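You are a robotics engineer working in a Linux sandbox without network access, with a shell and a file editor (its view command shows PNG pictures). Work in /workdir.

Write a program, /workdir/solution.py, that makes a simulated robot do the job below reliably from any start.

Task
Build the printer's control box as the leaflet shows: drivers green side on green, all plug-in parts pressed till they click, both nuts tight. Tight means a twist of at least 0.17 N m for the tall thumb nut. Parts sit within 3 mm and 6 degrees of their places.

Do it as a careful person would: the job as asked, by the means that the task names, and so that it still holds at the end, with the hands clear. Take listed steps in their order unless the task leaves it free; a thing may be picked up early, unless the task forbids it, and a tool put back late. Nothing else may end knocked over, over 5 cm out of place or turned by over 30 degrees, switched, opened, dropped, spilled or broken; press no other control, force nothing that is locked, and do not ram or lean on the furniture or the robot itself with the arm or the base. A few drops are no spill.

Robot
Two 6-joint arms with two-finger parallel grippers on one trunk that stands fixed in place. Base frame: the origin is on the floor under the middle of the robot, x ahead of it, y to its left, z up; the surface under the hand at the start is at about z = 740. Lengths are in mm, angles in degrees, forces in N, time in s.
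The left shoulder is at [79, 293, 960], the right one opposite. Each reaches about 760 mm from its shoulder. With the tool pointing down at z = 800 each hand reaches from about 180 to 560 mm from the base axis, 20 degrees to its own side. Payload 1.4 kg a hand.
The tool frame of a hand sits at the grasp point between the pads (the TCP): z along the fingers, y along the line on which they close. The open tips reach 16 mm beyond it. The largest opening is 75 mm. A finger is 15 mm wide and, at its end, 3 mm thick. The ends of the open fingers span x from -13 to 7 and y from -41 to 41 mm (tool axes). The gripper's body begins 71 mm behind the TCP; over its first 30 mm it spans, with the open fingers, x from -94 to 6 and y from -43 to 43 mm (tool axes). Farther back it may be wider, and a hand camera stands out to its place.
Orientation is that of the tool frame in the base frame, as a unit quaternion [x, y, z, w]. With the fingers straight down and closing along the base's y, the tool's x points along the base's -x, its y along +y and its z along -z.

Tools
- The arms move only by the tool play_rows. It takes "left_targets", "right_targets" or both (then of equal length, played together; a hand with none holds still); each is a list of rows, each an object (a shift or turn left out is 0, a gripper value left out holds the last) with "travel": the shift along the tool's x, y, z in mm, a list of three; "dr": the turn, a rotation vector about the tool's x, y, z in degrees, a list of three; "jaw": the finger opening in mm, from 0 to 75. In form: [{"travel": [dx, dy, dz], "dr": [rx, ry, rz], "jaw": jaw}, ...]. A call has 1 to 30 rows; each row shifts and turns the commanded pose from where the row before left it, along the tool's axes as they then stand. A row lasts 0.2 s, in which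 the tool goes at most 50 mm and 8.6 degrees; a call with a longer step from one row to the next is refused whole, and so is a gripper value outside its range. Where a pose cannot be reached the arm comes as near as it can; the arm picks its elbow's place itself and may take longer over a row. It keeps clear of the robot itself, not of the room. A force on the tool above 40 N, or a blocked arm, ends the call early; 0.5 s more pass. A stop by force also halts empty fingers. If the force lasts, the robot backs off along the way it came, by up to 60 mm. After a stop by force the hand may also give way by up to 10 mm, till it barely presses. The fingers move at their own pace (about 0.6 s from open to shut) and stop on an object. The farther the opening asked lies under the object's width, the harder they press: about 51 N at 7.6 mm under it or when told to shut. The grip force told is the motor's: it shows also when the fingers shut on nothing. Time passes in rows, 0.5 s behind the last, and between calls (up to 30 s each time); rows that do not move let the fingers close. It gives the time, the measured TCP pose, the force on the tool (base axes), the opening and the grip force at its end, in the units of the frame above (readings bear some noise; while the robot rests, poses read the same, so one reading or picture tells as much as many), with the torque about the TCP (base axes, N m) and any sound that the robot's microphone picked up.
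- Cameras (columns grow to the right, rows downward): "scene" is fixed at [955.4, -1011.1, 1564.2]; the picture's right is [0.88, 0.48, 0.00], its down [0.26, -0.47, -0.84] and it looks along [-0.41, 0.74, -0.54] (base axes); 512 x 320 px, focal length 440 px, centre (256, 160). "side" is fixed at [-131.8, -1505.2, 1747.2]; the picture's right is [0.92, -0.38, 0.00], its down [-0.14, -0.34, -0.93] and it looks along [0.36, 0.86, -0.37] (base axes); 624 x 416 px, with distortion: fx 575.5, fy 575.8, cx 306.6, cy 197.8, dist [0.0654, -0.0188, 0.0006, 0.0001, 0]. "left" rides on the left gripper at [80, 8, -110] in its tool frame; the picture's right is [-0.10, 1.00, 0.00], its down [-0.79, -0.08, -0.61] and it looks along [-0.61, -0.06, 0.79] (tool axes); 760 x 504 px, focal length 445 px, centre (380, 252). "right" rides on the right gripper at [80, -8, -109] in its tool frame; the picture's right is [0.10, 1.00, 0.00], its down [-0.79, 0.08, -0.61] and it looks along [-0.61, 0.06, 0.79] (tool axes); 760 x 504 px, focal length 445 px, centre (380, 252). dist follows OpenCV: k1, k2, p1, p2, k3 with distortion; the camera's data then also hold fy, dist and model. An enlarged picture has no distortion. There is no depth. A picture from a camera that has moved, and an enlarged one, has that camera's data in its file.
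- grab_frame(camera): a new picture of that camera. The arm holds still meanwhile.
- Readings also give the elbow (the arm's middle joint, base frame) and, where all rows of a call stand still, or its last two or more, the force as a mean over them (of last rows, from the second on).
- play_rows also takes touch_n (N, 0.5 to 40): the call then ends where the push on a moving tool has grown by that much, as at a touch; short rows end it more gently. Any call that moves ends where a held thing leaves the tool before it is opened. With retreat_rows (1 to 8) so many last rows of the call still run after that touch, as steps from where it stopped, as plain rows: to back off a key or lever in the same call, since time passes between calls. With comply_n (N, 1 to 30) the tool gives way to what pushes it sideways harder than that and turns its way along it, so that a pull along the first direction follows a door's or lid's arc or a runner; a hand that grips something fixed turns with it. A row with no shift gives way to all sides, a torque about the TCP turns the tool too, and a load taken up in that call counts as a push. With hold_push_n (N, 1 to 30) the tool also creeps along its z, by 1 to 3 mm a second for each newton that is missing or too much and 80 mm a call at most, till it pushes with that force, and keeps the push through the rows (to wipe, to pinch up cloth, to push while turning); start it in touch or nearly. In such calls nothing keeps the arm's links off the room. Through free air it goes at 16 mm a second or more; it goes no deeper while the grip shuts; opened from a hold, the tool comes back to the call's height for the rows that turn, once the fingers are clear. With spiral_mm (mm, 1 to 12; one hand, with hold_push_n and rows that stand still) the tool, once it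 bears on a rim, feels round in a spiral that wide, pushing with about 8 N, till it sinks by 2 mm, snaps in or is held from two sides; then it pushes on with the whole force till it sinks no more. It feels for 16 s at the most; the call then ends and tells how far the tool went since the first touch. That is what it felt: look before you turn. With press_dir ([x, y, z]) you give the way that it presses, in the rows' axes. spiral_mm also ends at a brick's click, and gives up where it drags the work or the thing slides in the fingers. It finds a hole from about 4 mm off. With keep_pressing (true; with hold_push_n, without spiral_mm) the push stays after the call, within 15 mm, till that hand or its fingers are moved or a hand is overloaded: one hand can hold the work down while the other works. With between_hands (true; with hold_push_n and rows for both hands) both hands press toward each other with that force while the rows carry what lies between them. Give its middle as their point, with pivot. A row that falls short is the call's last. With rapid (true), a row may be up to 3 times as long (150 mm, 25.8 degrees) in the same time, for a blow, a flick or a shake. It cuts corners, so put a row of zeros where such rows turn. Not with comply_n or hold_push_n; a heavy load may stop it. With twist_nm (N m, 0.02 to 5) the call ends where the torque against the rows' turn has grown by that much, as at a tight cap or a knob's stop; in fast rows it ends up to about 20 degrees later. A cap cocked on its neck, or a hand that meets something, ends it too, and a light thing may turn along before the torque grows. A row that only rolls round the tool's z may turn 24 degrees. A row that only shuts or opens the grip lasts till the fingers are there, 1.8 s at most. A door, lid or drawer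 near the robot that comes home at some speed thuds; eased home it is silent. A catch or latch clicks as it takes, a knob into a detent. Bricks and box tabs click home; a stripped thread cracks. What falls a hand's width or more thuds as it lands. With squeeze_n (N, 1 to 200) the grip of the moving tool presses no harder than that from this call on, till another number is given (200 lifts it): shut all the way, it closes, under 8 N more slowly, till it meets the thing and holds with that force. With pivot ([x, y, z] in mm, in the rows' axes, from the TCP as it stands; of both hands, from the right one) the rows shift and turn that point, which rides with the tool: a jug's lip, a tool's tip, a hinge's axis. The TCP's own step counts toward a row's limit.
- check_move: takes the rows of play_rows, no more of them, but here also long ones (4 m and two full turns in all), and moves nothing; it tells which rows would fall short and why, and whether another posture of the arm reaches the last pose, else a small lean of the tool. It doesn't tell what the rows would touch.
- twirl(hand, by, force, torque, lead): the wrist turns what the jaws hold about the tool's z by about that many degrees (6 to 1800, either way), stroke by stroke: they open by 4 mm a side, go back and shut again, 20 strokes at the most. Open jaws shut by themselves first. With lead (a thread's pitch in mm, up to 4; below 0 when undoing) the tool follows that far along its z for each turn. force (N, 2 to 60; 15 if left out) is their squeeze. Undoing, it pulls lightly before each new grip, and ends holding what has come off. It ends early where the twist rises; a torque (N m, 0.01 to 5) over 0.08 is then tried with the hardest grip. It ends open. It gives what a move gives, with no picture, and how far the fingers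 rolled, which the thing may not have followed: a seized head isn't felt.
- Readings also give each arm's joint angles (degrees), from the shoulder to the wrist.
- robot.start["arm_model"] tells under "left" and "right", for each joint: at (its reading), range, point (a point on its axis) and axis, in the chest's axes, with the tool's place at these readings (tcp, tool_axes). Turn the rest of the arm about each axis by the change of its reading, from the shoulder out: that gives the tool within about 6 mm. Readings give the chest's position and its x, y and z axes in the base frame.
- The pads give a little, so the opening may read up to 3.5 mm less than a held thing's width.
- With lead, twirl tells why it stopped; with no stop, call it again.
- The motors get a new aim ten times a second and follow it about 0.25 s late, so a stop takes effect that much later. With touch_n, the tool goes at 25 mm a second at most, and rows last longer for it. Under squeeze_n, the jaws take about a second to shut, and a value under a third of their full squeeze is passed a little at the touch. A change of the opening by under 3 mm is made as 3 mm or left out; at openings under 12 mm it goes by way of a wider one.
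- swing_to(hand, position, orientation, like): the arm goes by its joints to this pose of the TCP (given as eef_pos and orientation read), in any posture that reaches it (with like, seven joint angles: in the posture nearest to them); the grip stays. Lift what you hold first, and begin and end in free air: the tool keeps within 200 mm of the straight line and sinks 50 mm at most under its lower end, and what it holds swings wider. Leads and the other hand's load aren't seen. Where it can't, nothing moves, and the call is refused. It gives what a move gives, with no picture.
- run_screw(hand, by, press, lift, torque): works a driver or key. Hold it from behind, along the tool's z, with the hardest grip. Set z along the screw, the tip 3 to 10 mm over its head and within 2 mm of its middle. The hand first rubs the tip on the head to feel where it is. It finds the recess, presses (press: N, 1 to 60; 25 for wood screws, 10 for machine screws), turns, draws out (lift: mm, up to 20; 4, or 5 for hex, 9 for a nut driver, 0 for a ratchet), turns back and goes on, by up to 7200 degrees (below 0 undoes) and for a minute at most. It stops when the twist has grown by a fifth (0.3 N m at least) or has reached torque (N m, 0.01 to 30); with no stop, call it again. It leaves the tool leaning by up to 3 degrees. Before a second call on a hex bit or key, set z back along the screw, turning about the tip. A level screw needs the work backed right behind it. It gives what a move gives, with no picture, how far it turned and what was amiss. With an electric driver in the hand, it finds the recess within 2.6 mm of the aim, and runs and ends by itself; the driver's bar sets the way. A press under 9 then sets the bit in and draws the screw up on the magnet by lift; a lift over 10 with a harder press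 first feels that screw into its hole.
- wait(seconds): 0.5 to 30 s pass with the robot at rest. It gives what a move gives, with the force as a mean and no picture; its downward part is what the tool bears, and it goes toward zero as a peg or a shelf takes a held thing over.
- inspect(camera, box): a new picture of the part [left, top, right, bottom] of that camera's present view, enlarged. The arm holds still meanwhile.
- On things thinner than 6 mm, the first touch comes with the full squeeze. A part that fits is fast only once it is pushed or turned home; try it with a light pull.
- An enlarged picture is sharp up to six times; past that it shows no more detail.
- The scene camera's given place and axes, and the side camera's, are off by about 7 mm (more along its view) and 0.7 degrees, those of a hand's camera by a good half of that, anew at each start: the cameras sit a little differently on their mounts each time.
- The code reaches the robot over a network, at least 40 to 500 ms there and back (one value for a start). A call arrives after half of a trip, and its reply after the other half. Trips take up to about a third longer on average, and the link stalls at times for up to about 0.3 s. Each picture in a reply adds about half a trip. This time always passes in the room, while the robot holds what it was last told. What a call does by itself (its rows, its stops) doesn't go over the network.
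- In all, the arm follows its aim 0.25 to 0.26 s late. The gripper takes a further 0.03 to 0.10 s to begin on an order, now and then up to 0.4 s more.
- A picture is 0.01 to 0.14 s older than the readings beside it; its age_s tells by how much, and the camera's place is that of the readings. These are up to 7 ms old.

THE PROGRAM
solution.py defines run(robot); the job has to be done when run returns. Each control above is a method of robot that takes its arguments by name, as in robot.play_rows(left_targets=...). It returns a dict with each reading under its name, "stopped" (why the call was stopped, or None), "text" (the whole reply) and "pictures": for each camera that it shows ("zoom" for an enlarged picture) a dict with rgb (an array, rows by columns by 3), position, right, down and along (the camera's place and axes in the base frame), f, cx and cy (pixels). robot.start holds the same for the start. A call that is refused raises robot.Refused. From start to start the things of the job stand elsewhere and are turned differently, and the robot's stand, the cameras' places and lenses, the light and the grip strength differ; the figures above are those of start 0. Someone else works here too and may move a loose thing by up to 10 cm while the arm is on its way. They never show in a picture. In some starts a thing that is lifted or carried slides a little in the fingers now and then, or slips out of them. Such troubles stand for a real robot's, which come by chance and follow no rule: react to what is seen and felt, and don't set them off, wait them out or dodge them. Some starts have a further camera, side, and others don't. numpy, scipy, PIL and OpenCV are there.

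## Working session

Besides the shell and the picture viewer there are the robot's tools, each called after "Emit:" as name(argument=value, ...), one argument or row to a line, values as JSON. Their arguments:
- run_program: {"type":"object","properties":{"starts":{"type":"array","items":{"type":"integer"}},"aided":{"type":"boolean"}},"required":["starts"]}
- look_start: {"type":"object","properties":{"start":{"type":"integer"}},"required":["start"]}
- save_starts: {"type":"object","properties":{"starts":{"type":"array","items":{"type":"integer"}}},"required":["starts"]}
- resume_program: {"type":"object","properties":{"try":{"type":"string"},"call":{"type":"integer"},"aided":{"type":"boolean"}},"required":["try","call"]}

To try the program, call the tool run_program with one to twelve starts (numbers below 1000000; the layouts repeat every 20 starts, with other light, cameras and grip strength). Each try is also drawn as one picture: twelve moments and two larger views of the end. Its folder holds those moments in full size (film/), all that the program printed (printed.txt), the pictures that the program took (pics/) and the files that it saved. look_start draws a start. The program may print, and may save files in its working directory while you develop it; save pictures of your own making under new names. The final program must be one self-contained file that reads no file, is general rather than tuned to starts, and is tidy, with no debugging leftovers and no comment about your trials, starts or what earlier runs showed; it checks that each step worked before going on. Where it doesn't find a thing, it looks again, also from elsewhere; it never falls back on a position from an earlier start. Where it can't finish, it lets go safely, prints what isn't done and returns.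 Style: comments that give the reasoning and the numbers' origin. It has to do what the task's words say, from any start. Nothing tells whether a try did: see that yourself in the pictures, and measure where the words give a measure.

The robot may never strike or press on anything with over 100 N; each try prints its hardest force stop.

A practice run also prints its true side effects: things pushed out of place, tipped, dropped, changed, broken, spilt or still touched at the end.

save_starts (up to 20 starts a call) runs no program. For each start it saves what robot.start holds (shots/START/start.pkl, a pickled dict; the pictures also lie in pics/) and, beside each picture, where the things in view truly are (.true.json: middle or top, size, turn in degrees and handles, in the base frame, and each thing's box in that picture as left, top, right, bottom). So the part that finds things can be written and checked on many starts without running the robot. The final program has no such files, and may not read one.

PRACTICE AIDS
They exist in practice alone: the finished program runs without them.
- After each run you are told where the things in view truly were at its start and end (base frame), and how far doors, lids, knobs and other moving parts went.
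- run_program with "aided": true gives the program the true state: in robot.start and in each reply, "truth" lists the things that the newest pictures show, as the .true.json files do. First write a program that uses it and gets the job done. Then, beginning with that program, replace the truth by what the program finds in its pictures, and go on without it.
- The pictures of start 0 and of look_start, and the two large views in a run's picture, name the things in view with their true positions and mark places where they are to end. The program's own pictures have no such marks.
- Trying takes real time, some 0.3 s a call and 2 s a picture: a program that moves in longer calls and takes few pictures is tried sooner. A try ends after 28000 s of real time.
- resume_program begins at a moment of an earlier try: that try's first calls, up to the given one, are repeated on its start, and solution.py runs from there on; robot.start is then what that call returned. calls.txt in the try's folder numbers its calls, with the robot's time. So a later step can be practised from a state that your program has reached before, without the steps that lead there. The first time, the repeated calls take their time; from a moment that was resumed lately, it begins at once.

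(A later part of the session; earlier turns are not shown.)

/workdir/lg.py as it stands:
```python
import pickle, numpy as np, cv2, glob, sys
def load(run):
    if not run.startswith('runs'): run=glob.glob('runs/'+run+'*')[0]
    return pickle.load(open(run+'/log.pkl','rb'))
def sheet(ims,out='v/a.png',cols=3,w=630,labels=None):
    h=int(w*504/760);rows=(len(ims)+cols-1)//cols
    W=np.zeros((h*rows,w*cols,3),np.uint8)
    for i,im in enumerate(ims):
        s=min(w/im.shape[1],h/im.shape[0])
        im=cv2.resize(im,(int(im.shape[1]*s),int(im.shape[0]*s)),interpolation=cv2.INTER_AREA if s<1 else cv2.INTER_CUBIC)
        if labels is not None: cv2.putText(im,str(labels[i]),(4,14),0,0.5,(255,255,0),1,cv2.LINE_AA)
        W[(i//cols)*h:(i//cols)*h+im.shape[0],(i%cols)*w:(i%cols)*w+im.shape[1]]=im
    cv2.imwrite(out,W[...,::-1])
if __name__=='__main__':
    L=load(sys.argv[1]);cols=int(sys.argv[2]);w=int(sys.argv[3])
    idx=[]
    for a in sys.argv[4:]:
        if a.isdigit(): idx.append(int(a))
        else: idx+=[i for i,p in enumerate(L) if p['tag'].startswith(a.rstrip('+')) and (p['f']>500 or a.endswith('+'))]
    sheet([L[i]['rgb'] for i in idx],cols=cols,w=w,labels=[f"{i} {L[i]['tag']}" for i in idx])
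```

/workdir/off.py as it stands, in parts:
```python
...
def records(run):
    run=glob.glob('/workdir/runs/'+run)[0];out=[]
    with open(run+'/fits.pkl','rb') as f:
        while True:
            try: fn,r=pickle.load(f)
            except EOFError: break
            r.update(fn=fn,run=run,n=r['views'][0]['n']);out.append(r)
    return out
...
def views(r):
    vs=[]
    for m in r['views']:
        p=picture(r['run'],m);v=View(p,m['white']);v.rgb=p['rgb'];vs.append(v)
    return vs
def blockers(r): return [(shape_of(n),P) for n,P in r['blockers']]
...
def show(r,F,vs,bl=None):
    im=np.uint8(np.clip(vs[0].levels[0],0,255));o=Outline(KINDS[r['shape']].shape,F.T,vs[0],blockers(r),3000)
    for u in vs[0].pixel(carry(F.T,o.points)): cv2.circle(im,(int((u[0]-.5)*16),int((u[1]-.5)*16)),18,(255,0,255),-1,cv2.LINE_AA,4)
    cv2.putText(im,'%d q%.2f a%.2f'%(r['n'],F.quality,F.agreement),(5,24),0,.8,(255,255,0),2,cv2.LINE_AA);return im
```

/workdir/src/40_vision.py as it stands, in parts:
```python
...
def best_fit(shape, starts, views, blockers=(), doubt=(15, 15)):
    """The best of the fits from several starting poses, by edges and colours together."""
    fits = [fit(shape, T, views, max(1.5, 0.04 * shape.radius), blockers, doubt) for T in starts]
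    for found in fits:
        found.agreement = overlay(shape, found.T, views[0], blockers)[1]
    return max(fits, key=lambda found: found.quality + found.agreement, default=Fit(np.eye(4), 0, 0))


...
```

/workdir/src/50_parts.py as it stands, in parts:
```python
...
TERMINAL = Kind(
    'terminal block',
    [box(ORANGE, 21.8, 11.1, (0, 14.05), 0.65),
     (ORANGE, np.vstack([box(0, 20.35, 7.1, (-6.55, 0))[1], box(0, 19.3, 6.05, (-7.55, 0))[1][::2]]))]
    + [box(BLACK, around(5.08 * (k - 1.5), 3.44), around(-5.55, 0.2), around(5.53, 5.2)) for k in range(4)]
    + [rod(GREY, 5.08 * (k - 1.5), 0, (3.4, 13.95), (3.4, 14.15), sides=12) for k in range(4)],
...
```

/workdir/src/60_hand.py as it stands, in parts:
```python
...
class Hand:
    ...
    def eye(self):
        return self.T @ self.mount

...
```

View /workdir/v/a.png

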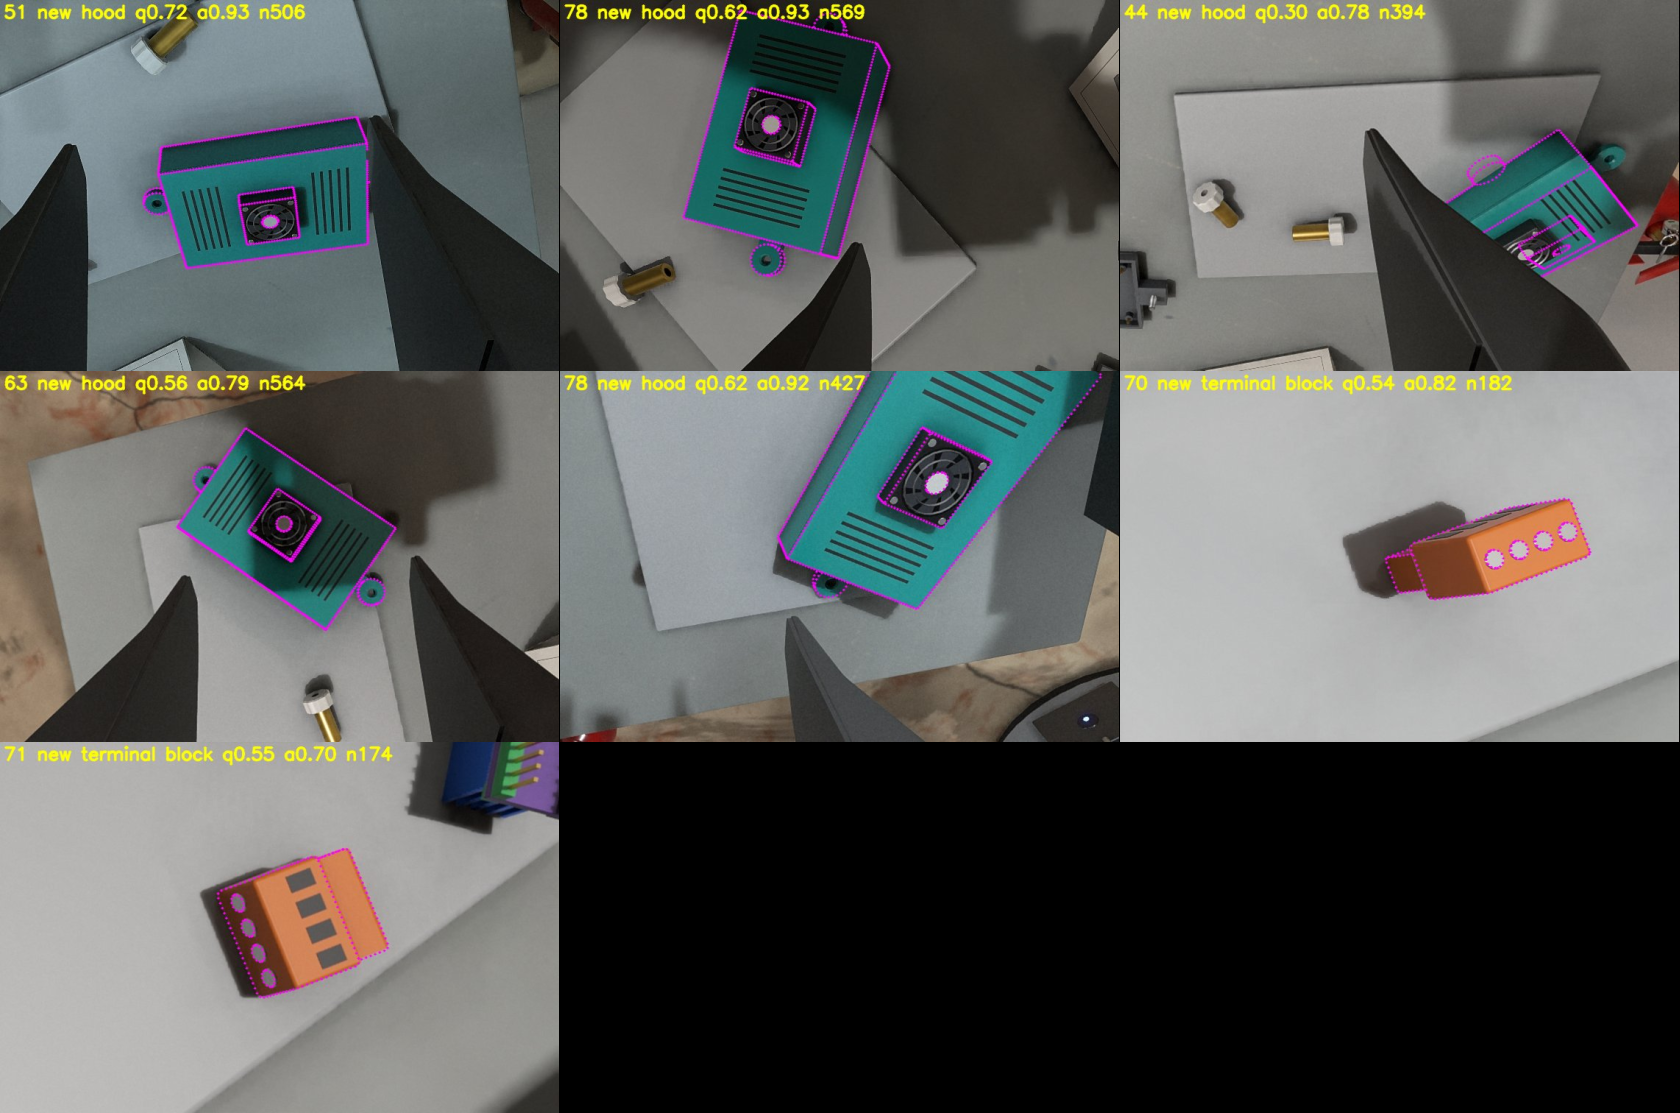

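```bash
cd /workdir; export OMP_NUM_THREADS=1; grep -h "terminal block OK" runs/009*/log.txt runs/010*/log.txt | cut -c1-200; cat > /tmp/t1.py <<'EOF'
import sys;sys.path.insert(0,'/workdir')
from off import *
from lg import sheet
ims=[]
for run in ('009_start0','009_start1','009_start5','009_start12','010_start0','010_start13'):
  for r in records(run):
    if r['shape']!='terminal block' or r['q']<.4: continue
    vs=views(r);bl=blockers(r)
    fs=[best_fit(TERMINAL.shape,[r['out']@m],vs,bl) for m in [np.eye(4)]+TERMINAL.mimics]
    print(run,r['n'],['%.2f %.2f'%(F.quality,F.agreement) for F in fs])
    ims+= [show(r,F,vs)[100:400,150:610] for F in fs[:2]]
sheet(ims,'/workdir/v/a.png',4,420)
EOF
python /tmp/t1.py
```

```text
  45    102 identify l terminal block OK [237.9 220.3 751.2] q0.24 a0.74 n169 low 1 vs truth [-330.5  532.9    8.3] yaw 72/-15 tilt 76/90
  62    137 identify l terminal block OK [ 279.1 -257.2  751.2] q0.60 a0.87 n247 low 1 vs truth [-3.1 -2.1 -3.8] yaw -51/130 tilt 90/90
  46    108 identify l terminal block OK [ 486.6 -125.6  751.2] q0.57 a0.87 n251 low -4 vs truth [ 3.4 -6.1 -9.3] yaw 14/-166 tilt 90/90
  70    137 identify r terminal block OK [ 400.6 -265.3  751.2] q0.54 a0.82 n182 low 4 vs truth [-0.5  1.6 -1.8] yaw -86/-86 tilt 2/0
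  71    148 identify r terminal block OK [ 234.  -264.6  751.2] q0.55 a0.70 n174 low 3 vs truth [-2.5 -2.1 -2.2] yaw 165/166 tilt 92/90
009_start5 46 ['0.57 0.87', '0.56 0.82', '0.44 0.74', '0.47 0.78']
009_start12 62 ['0.60 0.85', '0.61 0.80', '0.34 0.70', '0.27 0.71']
010_start0 70 ['0.54 0.82', '0.50 0.85', '0.23 0.70', '0.20 0.72']
010_start13 71 ['0.55 0.70', '0.44 0.79', '0.25 0.66', '0.34 0.65']
```

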